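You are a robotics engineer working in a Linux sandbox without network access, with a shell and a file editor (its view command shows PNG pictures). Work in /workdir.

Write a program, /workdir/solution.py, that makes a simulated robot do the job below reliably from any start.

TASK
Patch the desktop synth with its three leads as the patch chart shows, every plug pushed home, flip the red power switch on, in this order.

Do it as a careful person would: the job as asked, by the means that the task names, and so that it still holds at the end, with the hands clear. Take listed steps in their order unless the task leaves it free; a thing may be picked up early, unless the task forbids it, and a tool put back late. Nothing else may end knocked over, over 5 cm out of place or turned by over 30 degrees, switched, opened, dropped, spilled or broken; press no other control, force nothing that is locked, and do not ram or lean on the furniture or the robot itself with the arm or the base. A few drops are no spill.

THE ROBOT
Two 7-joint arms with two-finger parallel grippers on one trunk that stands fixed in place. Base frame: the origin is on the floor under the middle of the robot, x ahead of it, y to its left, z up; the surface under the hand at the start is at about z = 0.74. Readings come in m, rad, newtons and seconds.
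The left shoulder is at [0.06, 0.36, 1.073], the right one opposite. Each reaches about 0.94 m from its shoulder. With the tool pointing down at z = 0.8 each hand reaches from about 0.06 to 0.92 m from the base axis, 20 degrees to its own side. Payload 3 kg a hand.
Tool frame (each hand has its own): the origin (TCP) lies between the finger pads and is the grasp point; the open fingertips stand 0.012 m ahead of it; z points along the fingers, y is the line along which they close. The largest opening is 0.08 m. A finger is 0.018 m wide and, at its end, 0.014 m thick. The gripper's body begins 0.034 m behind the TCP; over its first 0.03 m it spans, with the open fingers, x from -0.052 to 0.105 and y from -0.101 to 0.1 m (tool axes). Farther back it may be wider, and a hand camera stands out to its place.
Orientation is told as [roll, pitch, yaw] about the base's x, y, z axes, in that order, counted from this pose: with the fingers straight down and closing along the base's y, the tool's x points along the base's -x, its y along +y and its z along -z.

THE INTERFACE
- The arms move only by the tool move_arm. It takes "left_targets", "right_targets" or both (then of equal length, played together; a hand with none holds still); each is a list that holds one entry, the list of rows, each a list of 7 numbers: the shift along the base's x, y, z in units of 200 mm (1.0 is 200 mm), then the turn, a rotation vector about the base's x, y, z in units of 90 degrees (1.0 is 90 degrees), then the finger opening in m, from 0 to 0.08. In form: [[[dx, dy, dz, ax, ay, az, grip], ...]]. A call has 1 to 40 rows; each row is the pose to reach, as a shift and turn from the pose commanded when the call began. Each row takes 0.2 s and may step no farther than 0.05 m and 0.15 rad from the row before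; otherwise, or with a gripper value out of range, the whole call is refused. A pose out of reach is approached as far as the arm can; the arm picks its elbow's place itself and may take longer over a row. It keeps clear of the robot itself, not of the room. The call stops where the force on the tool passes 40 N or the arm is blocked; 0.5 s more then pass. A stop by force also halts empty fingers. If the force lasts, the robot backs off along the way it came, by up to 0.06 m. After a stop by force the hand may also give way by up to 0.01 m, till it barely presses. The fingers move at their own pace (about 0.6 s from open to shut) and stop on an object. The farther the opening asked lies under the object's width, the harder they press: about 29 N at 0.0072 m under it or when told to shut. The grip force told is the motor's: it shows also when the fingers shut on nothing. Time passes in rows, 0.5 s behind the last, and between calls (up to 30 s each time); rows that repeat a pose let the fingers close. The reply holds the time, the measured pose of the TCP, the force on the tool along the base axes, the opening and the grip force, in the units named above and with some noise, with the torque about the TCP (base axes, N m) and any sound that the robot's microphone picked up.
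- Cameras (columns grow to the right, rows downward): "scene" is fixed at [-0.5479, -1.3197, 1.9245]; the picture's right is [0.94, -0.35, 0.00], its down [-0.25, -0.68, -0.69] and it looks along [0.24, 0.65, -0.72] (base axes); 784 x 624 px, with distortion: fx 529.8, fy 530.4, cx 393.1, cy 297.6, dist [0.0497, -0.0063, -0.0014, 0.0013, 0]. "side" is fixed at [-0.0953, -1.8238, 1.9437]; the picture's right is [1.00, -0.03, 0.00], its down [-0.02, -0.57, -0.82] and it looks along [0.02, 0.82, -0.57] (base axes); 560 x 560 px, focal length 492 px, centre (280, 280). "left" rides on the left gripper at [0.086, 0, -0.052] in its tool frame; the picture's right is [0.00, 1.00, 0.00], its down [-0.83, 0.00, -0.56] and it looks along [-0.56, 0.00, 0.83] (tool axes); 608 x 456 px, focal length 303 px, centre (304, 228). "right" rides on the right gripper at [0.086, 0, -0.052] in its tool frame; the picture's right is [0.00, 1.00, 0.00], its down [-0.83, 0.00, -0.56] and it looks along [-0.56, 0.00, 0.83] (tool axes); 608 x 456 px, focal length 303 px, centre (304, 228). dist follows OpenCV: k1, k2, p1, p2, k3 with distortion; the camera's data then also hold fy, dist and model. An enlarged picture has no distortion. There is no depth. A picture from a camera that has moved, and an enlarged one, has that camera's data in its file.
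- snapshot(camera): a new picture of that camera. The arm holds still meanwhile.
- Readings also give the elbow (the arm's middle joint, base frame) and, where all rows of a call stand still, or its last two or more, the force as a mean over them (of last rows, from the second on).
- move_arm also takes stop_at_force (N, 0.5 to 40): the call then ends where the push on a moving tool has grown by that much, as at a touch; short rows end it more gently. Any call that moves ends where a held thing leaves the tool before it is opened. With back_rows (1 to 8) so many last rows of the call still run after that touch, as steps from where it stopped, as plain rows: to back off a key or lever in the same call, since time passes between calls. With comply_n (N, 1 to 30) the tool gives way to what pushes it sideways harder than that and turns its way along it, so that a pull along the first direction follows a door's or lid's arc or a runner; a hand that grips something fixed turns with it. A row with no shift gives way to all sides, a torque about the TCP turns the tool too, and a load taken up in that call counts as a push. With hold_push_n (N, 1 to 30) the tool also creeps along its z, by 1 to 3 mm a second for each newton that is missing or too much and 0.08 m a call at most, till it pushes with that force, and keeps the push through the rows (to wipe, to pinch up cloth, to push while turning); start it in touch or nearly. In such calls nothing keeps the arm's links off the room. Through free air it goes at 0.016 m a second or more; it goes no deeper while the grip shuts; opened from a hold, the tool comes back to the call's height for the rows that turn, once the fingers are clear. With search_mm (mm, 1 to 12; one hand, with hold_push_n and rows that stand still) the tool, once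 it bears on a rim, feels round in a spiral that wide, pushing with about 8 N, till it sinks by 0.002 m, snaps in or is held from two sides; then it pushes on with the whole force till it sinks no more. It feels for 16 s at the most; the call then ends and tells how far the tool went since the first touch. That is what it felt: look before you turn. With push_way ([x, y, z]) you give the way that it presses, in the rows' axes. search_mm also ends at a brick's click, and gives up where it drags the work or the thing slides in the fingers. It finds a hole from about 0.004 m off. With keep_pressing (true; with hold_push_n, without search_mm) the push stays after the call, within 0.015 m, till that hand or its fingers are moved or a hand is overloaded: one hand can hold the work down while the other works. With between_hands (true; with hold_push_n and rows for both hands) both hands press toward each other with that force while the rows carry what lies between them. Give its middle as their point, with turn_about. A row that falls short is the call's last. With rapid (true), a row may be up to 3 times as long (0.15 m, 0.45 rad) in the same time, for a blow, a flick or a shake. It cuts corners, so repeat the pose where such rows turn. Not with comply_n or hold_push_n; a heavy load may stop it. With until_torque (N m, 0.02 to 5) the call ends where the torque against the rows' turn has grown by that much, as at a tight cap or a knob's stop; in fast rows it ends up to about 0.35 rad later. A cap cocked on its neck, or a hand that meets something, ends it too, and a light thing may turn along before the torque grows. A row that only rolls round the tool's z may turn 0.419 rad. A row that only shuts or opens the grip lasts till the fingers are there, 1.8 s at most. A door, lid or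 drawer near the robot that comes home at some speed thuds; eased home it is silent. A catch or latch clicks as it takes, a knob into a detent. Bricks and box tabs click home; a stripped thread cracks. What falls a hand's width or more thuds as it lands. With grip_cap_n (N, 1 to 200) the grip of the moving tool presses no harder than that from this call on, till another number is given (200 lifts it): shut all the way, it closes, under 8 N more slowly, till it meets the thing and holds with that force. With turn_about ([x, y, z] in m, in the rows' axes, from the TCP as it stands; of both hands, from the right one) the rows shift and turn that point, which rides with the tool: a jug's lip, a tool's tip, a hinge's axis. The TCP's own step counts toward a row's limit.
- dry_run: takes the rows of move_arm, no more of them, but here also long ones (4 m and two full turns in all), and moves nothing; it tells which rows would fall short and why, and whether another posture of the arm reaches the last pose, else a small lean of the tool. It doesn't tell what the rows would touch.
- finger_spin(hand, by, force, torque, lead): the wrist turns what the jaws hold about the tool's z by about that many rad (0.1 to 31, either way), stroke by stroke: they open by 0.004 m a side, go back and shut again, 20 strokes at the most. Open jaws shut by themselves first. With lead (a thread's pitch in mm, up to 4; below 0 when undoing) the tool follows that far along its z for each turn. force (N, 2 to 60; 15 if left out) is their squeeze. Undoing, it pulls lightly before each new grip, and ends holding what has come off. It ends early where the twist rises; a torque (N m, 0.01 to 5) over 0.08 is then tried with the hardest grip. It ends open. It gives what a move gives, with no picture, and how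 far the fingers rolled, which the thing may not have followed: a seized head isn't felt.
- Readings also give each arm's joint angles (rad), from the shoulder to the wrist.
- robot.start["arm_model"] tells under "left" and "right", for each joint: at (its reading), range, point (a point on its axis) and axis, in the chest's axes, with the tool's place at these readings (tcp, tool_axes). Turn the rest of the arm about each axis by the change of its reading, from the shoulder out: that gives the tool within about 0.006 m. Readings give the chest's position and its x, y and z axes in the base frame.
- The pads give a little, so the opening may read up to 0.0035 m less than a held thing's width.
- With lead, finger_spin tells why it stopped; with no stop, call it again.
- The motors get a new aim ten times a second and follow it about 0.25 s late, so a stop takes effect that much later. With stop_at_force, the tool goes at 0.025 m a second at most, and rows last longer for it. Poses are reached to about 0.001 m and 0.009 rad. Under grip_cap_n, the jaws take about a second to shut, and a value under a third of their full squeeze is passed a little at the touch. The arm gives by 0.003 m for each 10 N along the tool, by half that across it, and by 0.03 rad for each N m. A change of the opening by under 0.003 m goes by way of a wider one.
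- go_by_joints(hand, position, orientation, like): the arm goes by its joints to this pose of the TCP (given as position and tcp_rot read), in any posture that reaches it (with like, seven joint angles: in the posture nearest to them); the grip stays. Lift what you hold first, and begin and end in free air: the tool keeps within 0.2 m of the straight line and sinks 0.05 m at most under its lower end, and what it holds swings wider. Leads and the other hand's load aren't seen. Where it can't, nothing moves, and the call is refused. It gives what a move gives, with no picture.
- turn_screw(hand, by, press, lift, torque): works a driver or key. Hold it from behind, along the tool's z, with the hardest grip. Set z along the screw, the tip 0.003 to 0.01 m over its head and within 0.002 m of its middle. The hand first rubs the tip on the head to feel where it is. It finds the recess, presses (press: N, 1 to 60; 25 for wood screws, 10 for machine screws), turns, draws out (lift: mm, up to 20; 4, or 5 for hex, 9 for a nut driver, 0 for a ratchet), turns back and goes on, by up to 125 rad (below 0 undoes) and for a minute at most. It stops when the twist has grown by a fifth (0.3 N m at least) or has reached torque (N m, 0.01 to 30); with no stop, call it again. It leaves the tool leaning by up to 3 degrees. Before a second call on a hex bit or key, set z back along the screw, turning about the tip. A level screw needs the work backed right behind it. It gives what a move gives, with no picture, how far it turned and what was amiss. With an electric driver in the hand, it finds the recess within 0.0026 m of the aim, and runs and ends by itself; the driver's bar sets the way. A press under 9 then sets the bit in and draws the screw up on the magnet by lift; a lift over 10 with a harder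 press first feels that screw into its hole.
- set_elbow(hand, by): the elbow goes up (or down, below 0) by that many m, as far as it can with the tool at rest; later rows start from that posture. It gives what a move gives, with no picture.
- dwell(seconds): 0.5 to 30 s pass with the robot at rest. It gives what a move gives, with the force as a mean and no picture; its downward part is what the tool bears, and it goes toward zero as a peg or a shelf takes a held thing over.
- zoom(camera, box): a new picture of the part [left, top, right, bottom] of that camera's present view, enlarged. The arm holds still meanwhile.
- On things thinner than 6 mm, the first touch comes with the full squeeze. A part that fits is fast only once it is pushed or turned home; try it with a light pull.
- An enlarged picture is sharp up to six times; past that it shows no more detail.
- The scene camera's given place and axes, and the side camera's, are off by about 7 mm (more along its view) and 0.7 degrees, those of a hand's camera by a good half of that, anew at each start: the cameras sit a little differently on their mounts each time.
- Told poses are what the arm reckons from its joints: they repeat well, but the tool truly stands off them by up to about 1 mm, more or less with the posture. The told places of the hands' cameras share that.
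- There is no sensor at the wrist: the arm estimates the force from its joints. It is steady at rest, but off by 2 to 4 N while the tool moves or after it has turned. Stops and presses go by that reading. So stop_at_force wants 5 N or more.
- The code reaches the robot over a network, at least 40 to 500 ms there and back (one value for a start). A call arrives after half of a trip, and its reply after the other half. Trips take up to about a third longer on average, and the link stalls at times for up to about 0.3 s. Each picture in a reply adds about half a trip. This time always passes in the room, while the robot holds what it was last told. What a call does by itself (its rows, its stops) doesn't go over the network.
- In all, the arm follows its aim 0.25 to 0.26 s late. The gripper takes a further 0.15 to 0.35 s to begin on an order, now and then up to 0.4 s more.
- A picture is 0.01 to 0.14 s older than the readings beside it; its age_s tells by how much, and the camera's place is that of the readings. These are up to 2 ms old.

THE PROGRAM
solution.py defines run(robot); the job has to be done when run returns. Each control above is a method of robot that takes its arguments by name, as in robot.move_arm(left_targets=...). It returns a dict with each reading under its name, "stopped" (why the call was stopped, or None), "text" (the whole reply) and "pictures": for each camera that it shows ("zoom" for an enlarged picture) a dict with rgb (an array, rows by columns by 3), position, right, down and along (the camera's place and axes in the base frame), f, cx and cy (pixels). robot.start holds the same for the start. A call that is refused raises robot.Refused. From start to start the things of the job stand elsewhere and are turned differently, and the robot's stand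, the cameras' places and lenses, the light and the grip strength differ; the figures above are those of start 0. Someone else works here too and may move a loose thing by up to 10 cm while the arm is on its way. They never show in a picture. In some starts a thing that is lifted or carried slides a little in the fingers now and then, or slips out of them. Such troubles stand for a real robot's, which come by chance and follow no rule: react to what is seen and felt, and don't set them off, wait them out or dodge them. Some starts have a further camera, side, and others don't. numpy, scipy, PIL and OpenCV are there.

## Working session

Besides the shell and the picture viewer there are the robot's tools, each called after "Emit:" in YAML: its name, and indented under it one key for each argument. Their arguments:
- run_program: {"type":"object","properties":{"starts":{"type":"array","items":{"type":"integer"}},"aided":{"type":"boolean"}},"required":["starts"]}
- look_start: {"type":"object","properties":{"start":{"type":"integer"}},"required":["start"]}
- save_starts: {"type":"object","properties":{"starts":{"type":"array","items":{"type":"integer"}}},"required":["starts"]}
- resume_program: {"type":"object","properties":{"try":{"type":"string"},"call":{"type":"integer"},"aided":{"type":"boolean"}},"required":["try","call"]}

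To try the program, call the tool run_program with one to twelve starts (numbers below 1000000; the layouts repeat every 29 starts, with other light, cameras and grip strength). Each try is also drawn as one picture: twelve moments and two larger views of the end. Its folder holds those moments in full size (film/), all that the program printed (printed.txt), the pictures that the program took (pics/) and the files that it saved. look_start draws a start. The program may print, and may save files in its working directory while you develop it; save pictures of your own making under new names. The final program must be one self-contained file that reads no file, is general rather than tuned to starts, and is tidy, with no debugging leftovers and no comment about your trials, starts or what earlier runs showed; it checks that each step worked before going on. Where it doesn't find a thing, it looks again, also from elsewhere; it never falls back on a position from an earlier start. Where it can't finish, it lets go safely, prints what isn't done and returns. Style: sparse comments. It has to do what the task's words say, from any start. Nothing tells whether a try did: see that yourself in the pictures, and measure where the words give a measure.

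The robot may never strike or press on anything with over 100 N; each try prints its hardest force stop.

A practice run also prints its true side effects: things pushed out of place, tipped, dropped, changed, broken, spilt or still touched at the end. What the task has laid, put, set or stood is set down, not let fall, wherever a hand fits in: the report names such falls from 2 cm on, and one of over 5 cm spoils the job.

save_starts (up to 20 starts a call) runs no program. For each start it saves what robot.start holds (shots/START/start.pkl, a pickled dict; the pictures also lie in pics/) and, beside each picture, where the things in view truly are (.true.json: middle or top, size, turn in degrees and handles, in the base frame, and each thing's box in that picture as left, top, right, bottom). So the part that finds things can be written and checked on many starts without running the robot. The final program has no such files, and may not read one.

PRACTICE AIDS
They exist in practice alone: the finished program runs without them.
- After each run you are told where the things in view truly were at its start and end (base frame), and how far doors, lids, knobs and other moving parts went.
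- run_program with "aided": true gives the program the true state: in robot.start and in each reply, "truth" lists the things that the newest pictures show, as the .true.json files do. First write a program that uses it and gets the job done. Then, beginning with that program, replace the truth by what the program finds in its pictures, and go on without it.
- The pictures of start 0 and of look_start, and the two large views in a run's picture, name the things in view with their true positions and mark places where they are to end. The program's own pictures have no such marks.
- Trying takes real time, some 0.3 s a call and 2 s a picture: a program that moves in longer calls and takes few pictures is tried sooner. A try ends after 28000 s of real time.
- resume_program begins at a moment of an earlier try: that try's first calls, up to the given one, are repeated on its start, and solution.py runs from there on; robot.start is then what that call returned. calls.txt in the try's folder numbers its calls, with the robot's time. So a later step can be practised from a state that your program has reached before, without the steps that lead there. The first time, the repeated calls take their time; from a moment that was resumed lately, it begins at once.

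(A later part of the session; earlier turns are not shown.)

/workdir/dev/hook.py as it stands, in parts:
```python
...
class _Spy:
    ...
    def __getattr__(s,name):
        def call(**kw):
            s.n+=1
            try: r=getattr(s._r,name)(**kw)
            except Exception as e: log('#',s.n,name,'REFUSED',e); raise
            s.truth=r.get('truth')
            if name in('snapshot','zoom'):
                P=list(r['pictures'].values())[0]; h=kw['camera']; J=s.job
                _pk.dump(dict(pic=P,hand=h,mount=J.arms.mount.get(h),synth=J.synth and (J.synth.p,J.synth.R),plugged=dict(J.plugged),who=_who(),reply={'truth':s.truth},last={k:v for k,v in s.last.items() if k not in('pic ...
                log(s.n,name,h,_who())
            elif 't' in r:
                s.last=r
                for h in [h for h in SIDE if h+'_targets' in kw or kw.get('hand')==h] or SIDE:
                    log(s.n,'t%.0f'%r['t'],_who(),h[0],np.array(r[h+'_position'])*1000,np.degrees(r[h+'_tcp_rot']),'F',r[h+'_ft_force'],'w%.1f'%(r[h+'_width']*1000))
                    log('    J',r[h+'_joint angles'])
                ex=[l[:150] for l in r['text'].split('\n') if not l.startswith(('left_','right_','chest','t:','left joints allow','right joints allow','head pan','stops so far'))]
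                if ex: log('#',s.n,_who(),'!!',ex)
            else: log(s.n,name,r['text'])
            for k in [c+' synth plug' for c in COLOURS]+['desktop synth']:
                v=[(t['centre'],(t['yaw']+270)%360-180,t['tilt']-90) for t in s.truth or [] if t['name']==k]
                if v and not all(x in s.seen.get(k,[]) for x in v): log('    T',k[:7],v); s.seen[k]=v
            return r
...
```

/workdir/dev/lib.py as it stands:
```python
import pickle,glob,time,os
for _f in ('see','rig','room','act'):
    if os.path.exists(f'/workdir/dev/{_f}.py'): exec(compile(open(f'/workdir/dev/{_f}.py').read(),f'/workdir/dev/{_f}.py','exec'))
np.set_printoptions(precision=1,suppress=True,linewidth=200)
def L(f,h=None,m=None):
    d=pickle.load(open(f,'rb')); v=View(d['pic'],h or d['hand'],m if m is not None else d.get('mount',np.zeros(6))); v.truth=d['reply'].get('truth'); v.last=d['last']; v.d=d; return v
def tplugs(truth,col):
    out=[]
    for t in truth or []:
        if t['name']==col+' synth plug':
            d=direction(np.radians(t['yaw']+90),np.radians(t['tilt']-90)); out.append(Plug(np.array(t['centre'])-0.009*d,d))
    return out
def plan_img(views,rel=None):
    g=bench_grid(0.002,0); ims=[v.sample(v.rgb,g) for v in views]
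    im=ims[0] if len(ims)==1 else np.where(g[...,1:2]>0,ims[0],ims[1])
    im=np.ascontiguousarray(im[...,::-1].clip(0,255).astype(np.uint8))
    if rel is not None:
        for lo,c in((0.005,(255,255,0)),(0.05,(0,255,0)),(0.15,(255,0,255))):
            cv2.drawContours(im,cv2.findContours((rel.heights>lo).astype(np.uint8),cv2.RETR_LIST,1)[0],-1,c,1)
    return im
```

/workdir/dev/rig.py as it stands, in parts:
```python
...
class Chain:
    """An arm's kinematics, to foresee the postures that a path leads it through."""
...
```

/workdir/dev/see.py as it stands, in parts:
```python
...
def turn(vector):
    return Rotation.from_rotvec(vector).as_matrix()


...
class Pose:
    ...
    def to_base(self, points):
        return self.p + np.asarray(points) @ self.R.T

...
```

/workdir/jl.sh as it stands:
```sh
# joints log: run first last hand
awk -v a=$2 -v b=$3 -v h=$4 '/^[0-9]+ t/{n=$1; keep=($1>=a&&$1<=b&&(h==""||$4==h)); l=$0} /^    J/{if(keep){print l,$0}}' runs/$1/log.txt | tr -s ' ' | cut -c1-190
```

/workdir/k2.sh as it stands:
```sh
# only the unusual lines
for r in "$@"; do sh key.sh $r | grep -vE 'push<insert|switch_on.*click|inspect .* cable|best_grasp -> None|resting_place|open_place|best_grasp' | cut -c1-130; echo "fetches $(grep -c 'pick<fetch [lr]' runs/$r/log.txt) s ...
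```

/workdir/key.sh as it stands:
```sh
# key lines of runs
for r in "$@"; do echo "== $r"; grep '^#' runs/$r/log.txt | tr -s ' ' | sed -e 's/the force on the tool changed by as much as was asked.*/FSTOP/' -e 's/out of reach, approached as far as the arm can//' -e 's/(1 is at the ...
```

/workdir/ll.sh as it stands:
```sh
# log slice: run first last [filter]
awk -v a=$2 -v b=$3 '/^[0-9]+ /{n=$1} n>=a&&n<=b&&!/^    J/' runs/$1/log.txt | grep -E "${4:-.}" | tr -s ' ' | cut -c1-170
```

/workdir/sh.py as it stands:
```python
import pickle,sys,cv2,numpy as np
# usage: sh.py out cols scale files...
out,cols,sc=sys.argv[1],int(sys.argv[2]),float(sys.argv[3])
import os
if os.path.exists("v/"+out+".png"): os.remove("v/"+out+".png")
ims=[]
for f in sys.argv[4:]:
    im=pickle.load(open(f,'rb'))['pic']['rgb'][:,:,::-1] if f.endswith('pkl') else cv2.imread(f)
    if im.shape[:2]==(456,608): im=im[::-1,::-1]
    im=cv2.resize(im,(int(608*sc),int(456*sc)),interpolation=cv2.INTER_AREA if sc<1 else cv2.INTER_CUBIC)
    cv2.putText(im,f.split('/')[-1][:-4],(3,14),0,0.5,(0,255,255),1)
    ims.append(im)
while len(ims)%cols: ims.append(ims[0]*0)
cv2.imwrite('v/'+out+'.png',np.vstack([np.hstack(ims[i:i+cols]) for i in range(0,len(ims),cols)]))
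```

```bash
cd /workdir; sh key.sh 015_start155 | grep -v 'push<' | cut -c1-120; R=runs/015_start155; N=$(grep 'snapshot right survey' $R/log.txt | awk '{printf "'$R'/p%03d.pkl ",$1}'); python sh.py a 4 0.52 $N; sh k2.sh 015_start58 015_start88 015_start121 015_start185 015_start217 015_start239 015_start264
```

```text
== 015_start155
24 t42 inspect green -> green ['P[-75, 86, 7]69/-0', 'P[-115, 100, 7]69/-0'] cable20
59 t127 inspect yellow -> yellow ['P[-94, -221, 7]-10/1', 'P[-87, -180, 7]-10/1'] cable22
98 t238 inspect purple -> purple ['P[-96, 239, 7]-26/0', 'P[-79, 276, 7]-24/0'] cable19
139 t355 inspect purple -> purple ['P[-205, -291, 7]-94/0'] cable21
140 t355 inspect yellow -> yellow ['P[-168, 221, 6]77/-0'] cable24
141 t355 inspect green -> green ['P[-46, 6, 7]10/0'] cable19
141 t355 best_grasp -> G(right P[-46, 6, 7]10/0 skew0 lean18 op20 c1.3)
161 enter<insert !! ["stopped in row 15 (right hand): FSTOP
178 t437 inspect yellow -> yellow ['P[-166, 221, 6]79/-0'] cable21
179 t437 inspect purple -> purple ['P[-205, -291, 7]-93/0'] cable23
179 t437 best_grasp -> G(left P[-205, -291, 7]-93/0 skew30 lean30 op42 c1.6)
216 t527 inspect yellow -> yellow ['P[-167, 221, 6]80/-0'] cable23
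254 out  -0.0015 -0.0017 -0.0016 -0.0000 -0.0001 -0.0002
267 switch_on !! ['heard: click']
== 015_start58
124 t316 fit_held_plug purple -> P[-61, -124, 53]0/1 1.0713817
152 out  -0.0016 -0.0015 0.0094 -0.0006 -0.0011 0.0096
160 push<press_home !! ["stopped in row 3 (right hand): FSTOP
163 push<press_home !! ["stopped in row 3 (right hand): FSTOP
304 comb<fetch !! ["stopped in row 14 (right hand): FSTOP
337 comb<fetch !! ["stopped in row 14 (right hand): FSTOP
341 SETBACK the yellow plug can't be got at patch
369 comb<fetch !! ["stopped in row 11 (right hand): FSTOP
401 enter<insert !! ["stopped in row 10 (right hand): FSTOP
403 t933 enter right FILTER IN -> False
409 enter<insert !! ["stopped in row 10 (right hand): FSTOP
411 t943 enter right FILTER IN -> False
417 enter<insert !! ["stopped in row 12 (right hand): FSTOP
419 t954 enter right FILTER IN -> False
419 SETBACK the yellow plug doesn't go into FILTER IN insert<patch
422 put_down !! ["stopped in row 19 (right hand): FSTOP
424 put_down !! ["stopped in row 5 (right hand): FSTOP
469 out  -0.0015 -0.0015 -0.0018 0.0003 -0.0003 0.0002
fetches 0 snaps 6
== 015_start88
260 out  -0.0015 -0.0000 -0.0011 0.0035 0.0047 -0.0001 -0.0012 -0.0002 -0.0006 -0.0003 0.0010 -0.0002
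fetches 0 snaps 6
== 015_start121
111 out  -0.0014 0.0102 -0.0006 0.0099
118 push<press_home !! ["stopped in row 3 (left hand): FSTOP
121 push<press_home !! ["stopped in row 3 (left hand): FSTOP
124 push<press_home !! ['heard: snap', "stopped in row 9 (left hand): FSTOP
319 out  -0.0012 -0.0017 -0.0014 0.0001 0.0005 0.0053 -0.0002 -0.0019 -0.0002 -0.0001 0.0003 0.0051 -0.0016 -0.0017 -0.0015 0.0001
fetches 0 snaps 6
== 015_start185
149 out  -0.0020 -0.0017 0.0091 -0.0019 -0.0018 0.0092
158 push<press_home !! ["stopped in row 3 (right hand): FSTOP
161 push<press_home !! ["stopped in row 3 (right hand): FSTOP
200 straddle<pick !! ["stopped in row 11 (left hand): FSTOP
240 out  -0.0018 -0.0017 -0.0017 0.0096 -0.0021 -0.0018 -0.0007 0.0096
248 push<press_home !! ["stopped in row 3 (right hand): FSTOP
251 push<press_home !! ["stopped in row 3 (right hand): FSTOP
341 out  -0.0019 -0.0017 -0.0017 -0.0002 -0.0002 0.0011
fetches 1 snaps 6
== 015_start217
238 out  -0.0020 -0.0016 -0.0018 0.0000 -0.0002 0.0005
fetches 0 snaps 6
== 015_start239
67 pick<fetch !! ['stopped in row 1 (right hand): the force on the tool passed its limit at 40 N (the readings are from after the 
184 t426 stray_lead green -> yellow ['P[-148, 33, 6]-96/-0'] cable21
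195 put_down<fetch !! ["stopped in row 11 (right hand): FSTOP
321 out  -0.0006 -0.0015 -0.0008 0.0033 -0.0001 -0.0003 -0.0021 -0.0020 -0.0006 0.0001 -0.0001 -0.0001
fetches 4 snaps 6
== 015_start264
114 t283 pinch -> R[22, 150, 2]-180/0
118 straddle<pick !! ['the left forearm leant on something, up to 30 N']
119 straddle<pick !! ['the left forearm leant on something, up to 45 N', 'hardest press of base, trunk or arm so far: 40 N', 'stop
120 let_go<straddle !! ['the left forearm leant on something, up to 16 N', 'hardest press of base, trunk or arm so far: 40 N']
121 let_go<straddle !! ['the left forearm leant on something, up to 9 N', 'hardest press of base, trunk or arm so far: 40 N']
122 let_go<straddle !! ['hardest press of base, trunk or arm so far: 40 N']
123 withdraw<let_go !! ['hardest press of base, trunk or arm so far: 40 N']
123 SETBACK the hand met something straddle<pick
124 clear_hands<survey !! ['hardest press of base, trunk or arm so far: 40 N']
128 fly<straddle !! ['hardest press of base, trunk or arm so far: 40 N']
129 straddle<pick !! ['hardest press of base, trunk or arm so far: 40 N']
131 straddle<pick !! ['hardest press of base, trunk or arm so far: 40 N']
132 straddle<pick !! ['hardest press of base, trunk or arm so far: 40 N']
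133 pick<fetch !! ['hardest press of base, trunk or arm so far: 40 N']
134 put_down<fetch !! ['hardest press of base, trunk or arm so far: 40 N']
135 put_down<fetch !! ['hardest press of base, trunk or arm so far: 40 N', "stopped in row 27 (left hand): FSTOP
136 put_down<fetch !! ['hardest press of base, trunk or arm so far: 40 N']
137 put_down<fetch !! ['hardest press of base, trunk or arm so far: 40 N', "stopped in row 6 (left hand): FSTOP
138 put_down<fetch !! ['hardest press of base, trunk or arm so far: 40 N']
139 put_down<fetch !! ['hardest press of base, trunk or arm so far: 40 N']
140 put_down<fetch !! ['hardest press of base, trunk or arm so far: 40 N']
141 let_go<put_down !! ['hardest press of base, trunk or arm so far: 40 N']
142 let_go<put_down !! ['hardest press of base, trunk or arm so far: 40 N']
143 let_go<put_down !! ['hardest press of base, trunk or arm so far: 40 N']
144 withdraw<let_go !! ['hardest press of base, trunk or arm so far: 40 N']
145 clear_hands<survey !! ['hardest press of base, trunk or arm so far: 40 N']
149 go_by_joints<prepare !! ['hardest press of base, trunk or arm so far: 40 N']
150 fly<straddle !! ['hardest press of base, trunk or arm so far: 40 N']
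151 straddle<pick !! ['hardest press of base, trunk or arm so far: 40 N']
153 straddle<pick !! ['hardest press of base, trunk or arm so far: 40 N']
154 straddle<pick !! ['hardest press of base, trunk or arm so far: 40 N']
155 pick<bring !! ['hardest press of base, trunk or arm so far: 40 N']
156 bring<patch !! ['hardest press of base, trunk or arm so far: 40 N']
157 bring<patch !! ['hardest press of base, trunk or arm so far: 40 N', "stopped in row 13 (left hand): FSTOP
158 bring<patch !! ['hardest press of base, trunk or arm so far: 40 N']
159 bring<patch !! ['hardest press of base, trunk or arm so far: 40 N', "stopped in row 5 (left hand): FSTOP
160 bring<patch !! ['hardest press of base, trunk or arm so far: 40 N']
160 SETBACK the lead is caught bring<patch
161 put_down !! ['hardest press of base, trunk or arm so far: 40 N']
162 put_down !! ['hardest press of base, trunk or arm so far: 40 N', "stopped in row 4 (left hand): FSTOP
163 put_down !! ['hardest press of base, trunk or arm so far: 40 N']
164 put_down !! ['hardest press of base, trunk or arm so far: 40 N', "stopped in row 5 (left hand): FSTOP
165 put_down !! ['hardest press of base, trunk or arm so far: 40 N']
166 put_down !! ['hardest press of base, trunk or arm so far: 40 N']
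167 put_down !! ['hardest press of base, trunk or arm so far: 40 N']
168 let_go<put_down !! ['hardest press of base, trunk or arm so far: 40 N']
169 let_go<put_down !! ['hardest press of base, trunk or arm so far: 40 N']
170 let_go<put_down !! ['hardest press of base, trunk or arm so far: 40 N']
171 withdraw<let_go !! ['hardest press of base, trunk or arm so far: 40 N']
172 clear_hands<survey !! ['hardest press of base, trunk or arm so far: 40 N']
175 t430 pinch -> R[32, 154, 2]180/0
176 fly<straddle !! ['hardest press of base, trunk or arm so far: 40 N']
177 straddle<pick !! ['hardest press of base, trunk or arm so far: 40 N']
179 straddle<pick !! ['hardest press of base, trunk or arm so far: 40 N']
180 straddle<pick !! ['hardest press of base, trunk or arm so far: 40 N']
181 pick<free !! ['hardest press of base, trunk or arm so far: 40 N']
182 free<patch !! ['hardest press of base, trunk or arm so far: 40 N']
183 free<patch !! ['hardest press of base, trunk or arm so far: 40 N']
184 free<patch !! ['hardest press of base, trunk or arm so far: 40 N']
185 free<patch !! ['hardest press of base, trunk or arm so far: 40 N']
186 free<patch !! ['hardest press of base, trunk or arm so far: 40 N']
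187 free<patch !! ['hardest press of base, trunk or arm so far: 40 N']
188 put_down<free !! ['hardest press of base, trunk or arm so far: 40 N']
189 put_down<free !! ['hardest press of base, trunk or arm so far: 40 N']
190 put_down<free !! ['hardest press of base, trunk or arm so far: 40 N']
191 put_down<free !! ['hardest press of base, trunk or arm so far: 40 N']
192 put_down<free !! ['hardest press of base, trunk or arm so far: 40 N', "stopped in row 11 (left hand): FSTOP
193 let_go<put_down !! ['hardest press of base, trunk or arm so far: 40 N']
194 let_go<put_down !! ['hardest press of base, trunk or arm so far: 40 N']
195 let_go<put_down !! ['hardest press of base, trunk or arm so far: 40 N']
196 withdraw<let_go !! ['hardest press of base, trunk or arm so far: 40 N']
197 clear_hands<survey !! ['hardest press of base, trunk or arm so far: 40 N']
198 clear_hands<survey !! ['hardest press of base, trunk or arm so far: 40 N']
202 go_by_joints<prepare !! ['hardest press of base, trunk or arm so far: 40 N']
203 fly<straddle !! ['hardest press of base, trunk or arm so far: 40 N']
204 straddle<pick !! ['hardest press of base, trunk or arm so far: 40 N']
206 straddle<pick !! ['hardest press of base, trunk or arm so far: 40 N']
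207 straddle<pick !! ['hardest press of base, trunk or arm so far: 40 N']
208 pick<bring !! ['hardest press of base, trunk or arm so far: 40 N']
209 bring<patch !! ['hardest press of base, trunk or arm so far: 40 N']
210 bring<patch !! ['hardest press of base, trunk or arm so far: 40 N']
211 bring<patch !! ['hardest press of base, trunk or arm so far: 40 N']
212 bring<patch !! ['hardest press of base, trunk or arm so far: 40 N']
213 bring<patch !! ['hardest press of base, trunk or arm so far: 40 N', "stopped in row 17 (left hand): FSTOP
214 bring<patch !! ['hardest press of base, trunk or arm so far: 40 N']
215 bring<patch !! ['hardest press of base, trunk or arm so far: 40 N']
216 bring<patch !! ['hardest press of base, trunk or arm so far: 40 N']
217 bring<patch !! ['hardest press of base, trunk or arm so far: 40 N']
218 bring<patch !! ['hardest press of base, trunk or arm so far: 40 N']
220 go_by_joints<prepare !! ['hardest press of base, trunk or arm so far: 40 N']
221 go_by_joints<prepare !! ['hardest press of base, trunk or arm so far: 40 N']
222 insert<patch !! ['hardest press of base, trunk or arm so far: 40 N']
223 insert<patch !! ['hardest press of base, trunk or arm so far: 40 N']
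227 enter<insert !! ['hardest press of base, trunk or arm so far: 40 N']
228 enter<insert !! ['hardest press of base, trunk or arm so far: 40 N']
240 withdraw<push !! ['hardest press of base, trunk or arm so far: 40 N']
241 clear_hands<survey !! ['hardest press of base, trunk or arm so far: 40 N']
242 clear_hands<survey !! ['hardest press of base, trunk or arm so far: 40 N']
248 fly<straddle !! ['hardest press of base, trunk or arm so far: 40 N']
249 straddle<pick !! ['hardest press of base, trunk or arm so far: 40 N']
251 straddle<pick !! ['hardest press of base, trunk or arm so far: 40 N']
252 straddle<pick !! ['hardest press of base, trunk or arm so far: 40 N']
253 pick<bring !! ['hardest press of base, trunk or arm so far: 40 N']
254 bring<patch !! ['hardest press of base, trunk or arm so far: 40 N']
255 bring<patch !! ['hardest press of base, trunk or arm so far: 40 N']
256 bring<patch !! ['hardest press of base, trunk or arm so far: 40 N']
257 bring<patch !! ['hardest press of base, trunk or arm so far: 40 N']
259 insert<patch !! ['hardest press of base, trunk or arm so far: 40 N']
260 insert<patch !! ['hardest press of base, trunk or arm so far: 40 N']
264 enter<insert !! ['hardest press of base, trunk or arm so far: 40 N']
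265 enter<insert !! ['hardest press of base, trunk or arm so far: 40 N']
272 withdraw<push !! ['hardest press of base, trunk or arm so far: 40 N']
273 clear_hands<survey !! ['hardest press of base, trunk or arm so far: 40 N']
274 clear_hands<survey !! ['hardest press of base, trunk or arm so far: 40 N']
279 go_by_joints<prepare !! ['hardest press of base, trunk or arm so far: 40 N']
280 fly<straddle !! ['hardest press of base, trunk or arm so far: 40 N']
281 straddle<pick !! ['hardest press of base, trunk or arm so far: 40 N']
283 straddle<pick !! ['hardest press of base, trunk or arm so far: 40 N']
284 straddle<pick !! ['hardest press of base, trunk or arm so far: 40 N']
285 pick<bring !! ['hardest press of base, trunk or arm so far: 40 N']
286 bring<patch !! ['hardest press of base, trunk or arm so far: 40 N']
287 bring<patch !! ['hardest press of base, trunk or arm so far: 40 N']
288 bring<patch !! ['hardest press of base, trunk or arm so far: 40 N']
289 bring<patch !! ['hardest press of base, trunk or arm so far: 40 N']
290 bring<patch !! ['hardest press of base, trunk or arm so far: 40 N']
292 insert<patch !! ['hardest press of base, trunk or arm so far: 40 N']
293 insert<patch !! ['hardest press of base, trunk or arm so far: 40 N']
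297 enter<insert !! ['hardest press of base, trunk or arm so far: 40 N']
298 enter<insert !! ['hardest press of base, trunk or arm so far: 40 N']
308 withdraw<push !! ['hardest press of base, trunk or arm so far: 40 N']
309 clear_hands<survey !! ['hardest press of base, trunk or arm so far: 40 N']
310 clear_hands<survey !! ['hardest press of base, trunk or arm so far: 40 N']
314 fly<straddle !! ['hardest press of base, trunk or arm so far: 40 N']
315 straddle<pick !! ['hardest press of base, trunk or arm so far: 40 N']
317 straddle<pick !! ['hardest press of base, trunk or arm so far: 40 N']
318 straddle<pick !! ['hardest press of base, trunk or arm so far: 40 N']
319 pick<bring !! ['hardest press of base, trunk or arm so far: 40 N']
320 bring<patch !! ['hardest press of base, trunk or arm so far: 40 N']
321 bring<patch !! ['hardest press of base, trunk or arm so far: 40 N']
322 bring<patch !! ['hardest press of base, trunk or arm so far: 40 N']
323 bring<patch !! ['hardest press of base, trunk or arm so far: 40 N']
324 bring<patch !! ['hardest press of base, trunk or arm so far: 40 N']
326 go_by_joints<prepare !! ['hardest press of base, trunk or arm so far: 40 N']
327 go_by_joints<prepare !! ['hardest press of base, trunk or arm so far: 40 N']
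328 insert<patch !! ['hardest press of base, trunk or arm so far: 40 N']
329 insert<patch !! ['hardest press of base, trunk or arm so far: 40 N']
333 enter<insert !! ['hardest press of base, trunk or arm so far: 40 N']
334 enter<insert !! ['hardest press of base, trunk or arm so far: 40 N']
346 withdraw<push !! ['hardest press of base, trunk or arm so far: 40 N']
347 clear_hands<survey !! ['hardest press of base, trunk or arm so far: 40 N']
348 clear_hands<survey !! ['hardest press of base, trunk or arm so far: 40 N']
349 go_by_joints<clear_hands !! ['hardest press of base, trunk or arm so far: 40 N']
350 clear_hands<survey !! ['hardest press of base, trunk or arm so far: 40 N']
353 fly<check_plugs !! ['hardest press of base, trunk or arm so far: 40 N']
354 out  -0.0010 -0.0016 -0.0016 0.0012 0.0004 0.0009
355 clear_hands<survey !! ['hardest press of base, trunk or arm so far: 40 N']
356 clear_hands<survey !! ['hardest press of base, trunk or arm so far: 40 N']
359 fly<switch_on !! ['hardest press of base, trunk or arm so far: 40 N']
361 switch_on !! ['hardest press of base, trunk or arm so far: 40 N']
362 switch_on !! ['hardest press of base, trunk or arm so far: 40 N']
363 switch_on !! ['hardest press of base, trunk or arm so far: 40 N']
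364 switch_on !! ['hardest press of base, trunk or arm so far: 40 N']
365 switch_on !! ['hardest press of base, trunk or arm so far: 40 N']
367 switch_on !! ['hardest press of base, trunk or arm so far: 40 N']
368 switch_on !! ['hardest press of base, trunk or arm so far: 40 N']
370 clear_hands !! ['hardest press of base, trunk or arm so far: 40 N']
fetches 2 snaps 6
```

View /workdir/v/a.png

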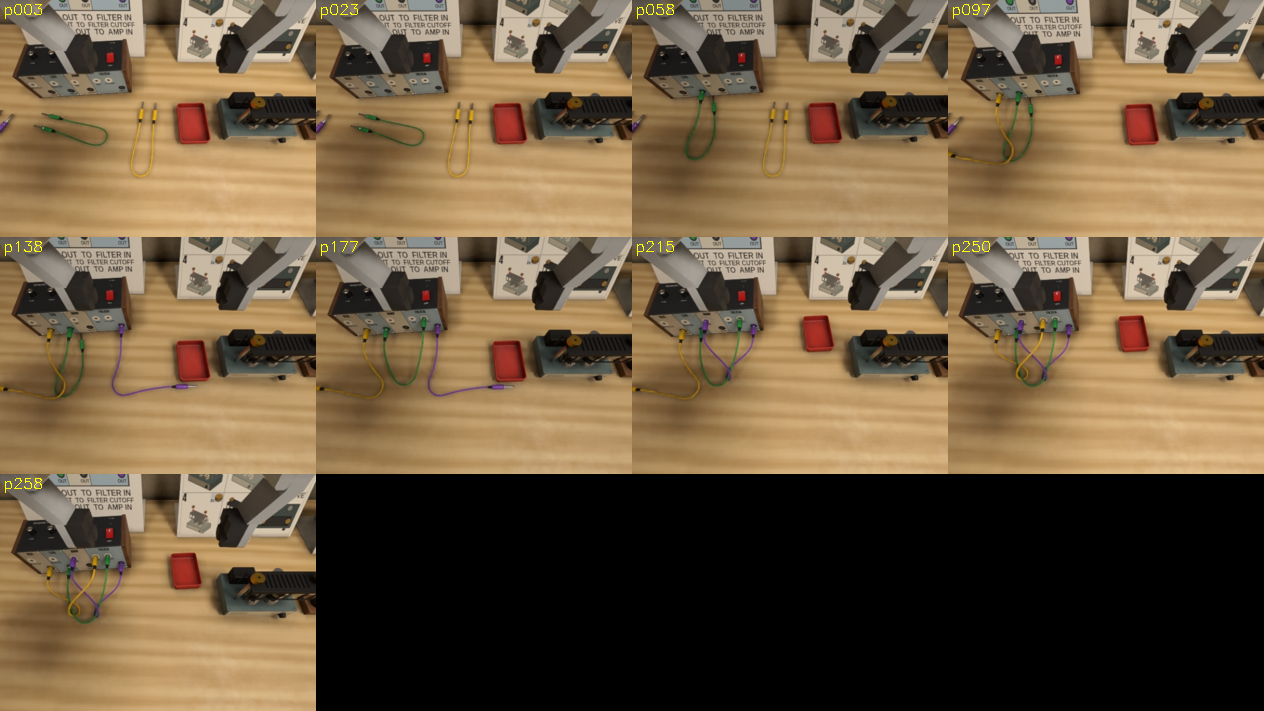

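```bash
cd /workdir && sed -i "s/'head pan','stops so far'/'head pan','stops so far','hardest press'/" dev/hook.py && sed -i "/!! \['hardest press[^']*'\]/d; s/'hardest press[^']*', //" runs/015_start264/log.txt; sh ll.sh 015_start155 180 195 | cut -c1-110; sh ll.sh 015_start264 114 119 | cut -c1-130; sh jl.sh 015_start264 116 119 l; R=runs/015_start155; ls $R/p1[89]*.pkl $R/film; ls runs/015_start264/p11*
```

```text
180 t444 fly<straddle l [ 592.6 -279. 930.5] [ -0.1 -30. -58.6] F [-1.1, 0.6, 0.0] w41.9
180 t444 fly<straddle r [ 419.9 -549.9 1100. ] [0. 0. 0.1] F [2.8, 0.0, 1.2] w80.0
181 t449 straddle<pick l [ 592. -279. 831.1] [ -0.1 -30.2 -58.5] F [0.5, 0.0, 0.4] w41.9
182 zoom left straddle<pick
183 t453 straddle<pick l [ 591.6 -278.9 771.7] [ -0.2 -30.2 -58.5] F [-0.9, -0.8, 0.8] w41.9
184 t456 straddle<pick l [ 591.9 -278.7 755.9] [ -0.1 -30.2 -58.5] F [0.0, 0.4, 0.7] w41.9
185 t458 pick<bring l [ 591.7 -278.8 756.3] [ -0.4 -29.9 -58.4] F [-0.4, 0.7, 1.9] w12.4
186 t460 bring<patch l [ 592.1 -278.9 775.3] [ -0.4 -29.9 -58.4] F [-0.2, -0.5, -0.3] w12.4
187 t465 bring<patch l [ 592. -279.1 880. ] [ -0.4 -29.9 -58.4] F [0.5, -0.2, 0.3] w12.4
188 t474 bring<patch l [644.5 -87.2 886.5] [ -0.4 -29.9 -17.1] F [-3.6, 1.2, -0.2] w12.4
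189 t479 bring<patch l [672.4 13.1 889.9] [ -0.2 -30. 4.4] F [-0.3, -0.8, -1.4] w12.4
190 t480 bring<patch l [672.4 13.2 889.7] [ -0.2 -30. 4.3] F [-0.3, -0.7, -1.9] w12.4
191 snapshot left confirm_synth<insert
192 t485 insert<patch r [ 697.3 -175.2 960. ] [ 0.1 -30.1 94.4] F [2.4, 0.7, 2.1] w80.0
193 t489 insert<patch l [692.9 15.3 842.9] [ -0.2 -30. 4.9] F [-0.8, 0.9, 1.1] w12.4
193 t489 insert<patch r [ 697.9 -174.9 908.5] [ 0.1 -30.1 94.4] F [-2.1, 0.9, -1.2] w80.0
194 snapshot left insert<patch
195 snapshot right measure<insert
114 zoom left inspect<patch
# 114 t283 inspect purple -> purple ['P[125, 269, 7]34/1', 'P[148, 234, 7]34/1'] cable17
# 114 t283 pinch -> R[22, 150, 2]-180/0
# 114 t283 best_grasp -> G(left P[125, 269, 7]34/1 skew0 lean30 op17 c1.5)
115 t289 fly<straddle l [902.7 314.7 931.2] [ -0.1 -30.1 29.4] F [4.2, -2.2, 5.9] w17.4
115 t289 fly<straddle r [ 419.9 -550. 1100.2] [-0.3 0.2 -0.2] F [-1.2, 3.0, 1.3] w80.1
116 t294 straddle<pick l [902.7 315. 831.7] [ -0.1 -30.1 29.4] F [-0.6, 3.6, -0.4] w17.4
117 zoom left straddle<pick
118 t298 straddle<pick l [904.5 314.5 780.1] [ -0.6 -30.5 29.7] F [-0.3, -1.2, 1.0] w17.4
# 118 straddle<pick !! ['the left forearm leant on something, up to 30 N']
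119 t299 straddle<pick l [906.7 314.3 781.7] [ -1. -30.8 29.9] F [0.2, 0.3, 0.2] w17.4
# 119 straddle<pick !! ['the left forearm leant on something, up to 45 N', 'stopped in row 3 (left hand): the arm was blocked (for
116 t294 straddle<pick l [902.7 315. 831.7] [ -0.1 -30.1 29.4] F [-0.6, 3.6, -0.4] w17.4 J [0.363, 1.166, -0.45, 1.096, 0.112, 0.524, 0.686]
118 t298 straddle<pick l [904.5 314.5 780.1] [ -0.6 -30.5 29.7] F [-0.3, -1.2, 1.0] w17.4 J [0.335, 1.295, -0.442, 0.99, 0.115, 0.489, 0.717]
119 t299 straddle<pick l [906.7 314.3 781.7] [ -1. -30.8 29.9] F [0.2, 0.3, 0.2] w17.4 J [0.335, 1.295, -0.442, 0.986, 0.115, 0.485, 0.721]
runs/015_start155/p182.pkl
runs/015_start155/p191.pkl
runs/015_start155/p194.pkl
runs/015_start155/p195.pkl
runs/015_start155/p196.pkl
runs/015_start155/p199.pkl

runs/015_start155/film:
00_0s.png
01_26s.png
02_48s.png
03_92s.png
04_122s.png
05_154s.png
06_202s.png
07_251s.png
08_314s.png
09_437s.png
10_542s.png
11_657s.png
runs/015_start264/p112.pkl
runs/015_start264/p113.pkl
runs/015_start264/p114.pkl
runs/015_start264/p117.pkl
```

```bash
cd /workdir && R=runs/015_start155; ls runs/015_start264/film; python sh.py a 3 0.65 $R/p182.pkl $R/p191.pkl $R/p194.pkl runs/015_start264/p117.pkl runs/015_start264/p112.pkl runs/015_start264/film/00_0s.png; python - <<'E'
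exec(open('/workdir/dev/lib.py').read())
st=pickle.load(open('/workdir/shots/3/start.pkl','rb'))
C=Chain(st['arm_model']['left'],st['chest position'])
def pts(j):
    link=Pose(np.zeros(3),np.eye(3)); out=[]
    for p,a,r in zip(C.points,C.axes,turn(C.axes*(j-C.rest)[:,None])):
        out.append(np.r_[link.to_base(p)*1000,link.R@a]); link=Pose(link.to_base(p-r@p),link.R@r)
    return np.array(out)
print(pts(np.array([0.335, 1.295, -0.442, 0.986, 0.115, 0.485, 0.721])))
print(C.range.T)
E
```

```text
00_0s.png
01_39s.png
02_66s.png
03_104s.png
04_142s.png
05_211s.png
06_277s.png
07_390s.png
08_486s.png
09_675s.png
10_794s.png
11_908s.png
[[  60.1  359.9 1072.9    0.     0.    -1. ]
 [  60.1  359.9 1072.9    0.3    0.9    0. ]
 [ 347.3  259.9 1159.    -0.9    0.3   -0.3]
 [ 378.1  286.6 1087.2    0.2    0.9    0.4]
 [ 735.6  286.5  924.8   -0.8   -0.1    0.6]
 [ 735.6  286.5  924.8    0.1    0.9    0.3]
 [ 861.9  290.   867.9   -0.5   -0.2    0.9]]
[[-2.9 -1.7 -2.9  0.1 -2.9 -0.6 -3.6]
 [ 2.9  1.7  2.9  3.   2.9  3.1  2.1]]
```

View /workdir/v/a.png

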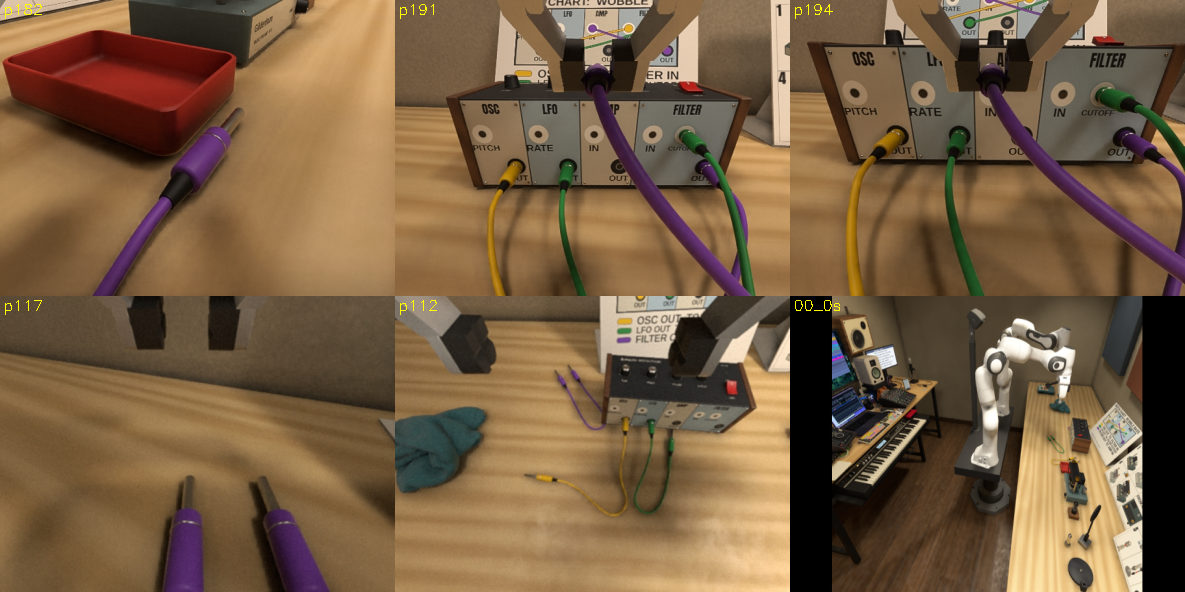

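```bash
cd /workdir && ls && wc dev/*.py && cat mk.sh ed.py key.sh k2.sh ll.sh jl.sh
```

```text
__pycache__
cg.py
dev
dg.py
ed.py
jl.sh
k2.sh
key.sh
ll.sh
mk.sh
mont.py
pics
runs
sh.py
shots
solution.py
start0
tr.py
v
   773   4322  40334 dev/act.py
   603   3284  30897 dev/act_008.py
   661   3601  33905 dev/act_009.py
   741   4069  38333 dev/act_012.py
   770   4293  40126 dev/act_013.py
   773   4322  40334 dev/act_015.py
    52    225   3218 dev/base0.py
    22     33    931 dev/e1.py
    28     55   1384 dev/e2.py
    16     35    702 dev/e3.py
    24     80   1241 dev/e4.py
    61    151   4233 dev/e5.py
    18     52    987 dev/e6.py
    28    140   1981 dev/f1.py
     6     14    290 dev/f2.py
    67    271   3922 dev/hook.py
    31     87   1601 dev/k1.py
    32    137   2084 dev/k2.py
    21     75   1263 dev/k3.py
    26    117   2001 dev/k4.py
    20     70   1171 dev/lib.py
    28     77   1683 dev/m1.py
    48    139   2704 dev/m2.py
    23     79   1403 dev/m3.py
    10     17    345 dev/r.py
    18     62    921 dev/resume.py
   234   1109  10464 dev/rig.py
    93    529   4700 dev/room.py
   519   2904  24536 dev/see.py
   459   2628  22017 dev/see_v1.py
    25    104   1476 dev/t1.py
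    34    120   2051 dev/t2.py
    23     94   1544 dev/t3.py
    13     36    732 dev/t4.py
    15     63    904 dev/t5.py
    12     53    821 dev/t6.py
    18     86   1495 dev/t7.py
    10     25    407 dev/t8.py
    16     40   1164 dev/t9.py
  6371  33598 330305 total
cd /workdir; cat dev/see.py dev/rig.py dev/room.py dev/act.py $@ > solution.py; python -m py_compile solution.py
def edit(path, *pairs):
    s=open(path).read()
    for a,b in zip(pairs[::2],pairs[1::2]):
        assert s.count(a)==1,(s.count(a),a)
        s=s.replace(a,b)
    open(path,'w').write(s)
def redo(path, name, text):
    """replace a def (by name) with new text"""
    import re
    s=open(path).read()
    m=re.search(r'^( *)def '+name+r'\(.*?(?=^\n*(?:\1(?:def |@|# )|def |class |[A-Z#])|\Z)',s,re.S|re.M) 
    ind=m.group(1); L=s[m.start():].split('\n'); n=1
    while n<len(L) and (not L[n].strip() or L[n].startswith(ind+' ')): n+=1
    while not L[n-1].strip(): n-=1
    s=s[:m.start()]+text.strip('\n')+'\n'+'\n'.join(L[n:])
    open(path,'w').write(s)
# key lines of runs
for r in "$@"; do echo "== $r"; grep '^#' runs/$r/log.txt | tr -s ' ' | sed -e 's/the force on the tool changed by as much as was asked.*/FSTOP/' -e 's/out of reach, approached as far as the arm can//' -e 's/(1 is at the shoulder)//' -e 's/^# //' | grep -vE 'enter .* True|landing|heard: snap..$|best_grasp -> G.* skew0 lean30 op28 c0.[0-2]|fit_held.* 1\.[1-9][0-9]*$' | awk '/standing_out/{s=s" "$NF; n=$1; next} {if(s){print n,"out",s; s=""} print} END{if(s)print n,"out",s}' | cut -c1-150; done
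# only the unusual lines
for r in "$@"; do sh key.sh $r | grep -vE 'push<insert|switch_on.*click|inspect .* cable|best_grasp -> None|resting_place|open_place|best_grasp' | cut -c1-130; echo "fetches $(grep -c 'pick<fetch [lr]' runs/$r/log.txt) snaps $(grep -c 'heard.*snap' runs/$r/log.txt)"; done
# log slice: run first last [filter]
awk -v a=$2 -v b=$3 '/^[0-9]+ /{n=$1} n>=a&&n<=b&&!/^    J/' runs/$1/log.txt | grep -E "${4:-.}" | tr -s ' ' | cut -c1-170
# joints log: run first last hand
awk -v a=$2 -v b=$3 -v h=$4 '/^[0-9]+ t/{n=$1; keep=($1>=a&&$1<=b&&(h==""||$4==h)); l=$0} /^    J/{if(keep){print l,$0}}' runs/$1/log.txt | tr -s ' ' | cut -c1-190
```

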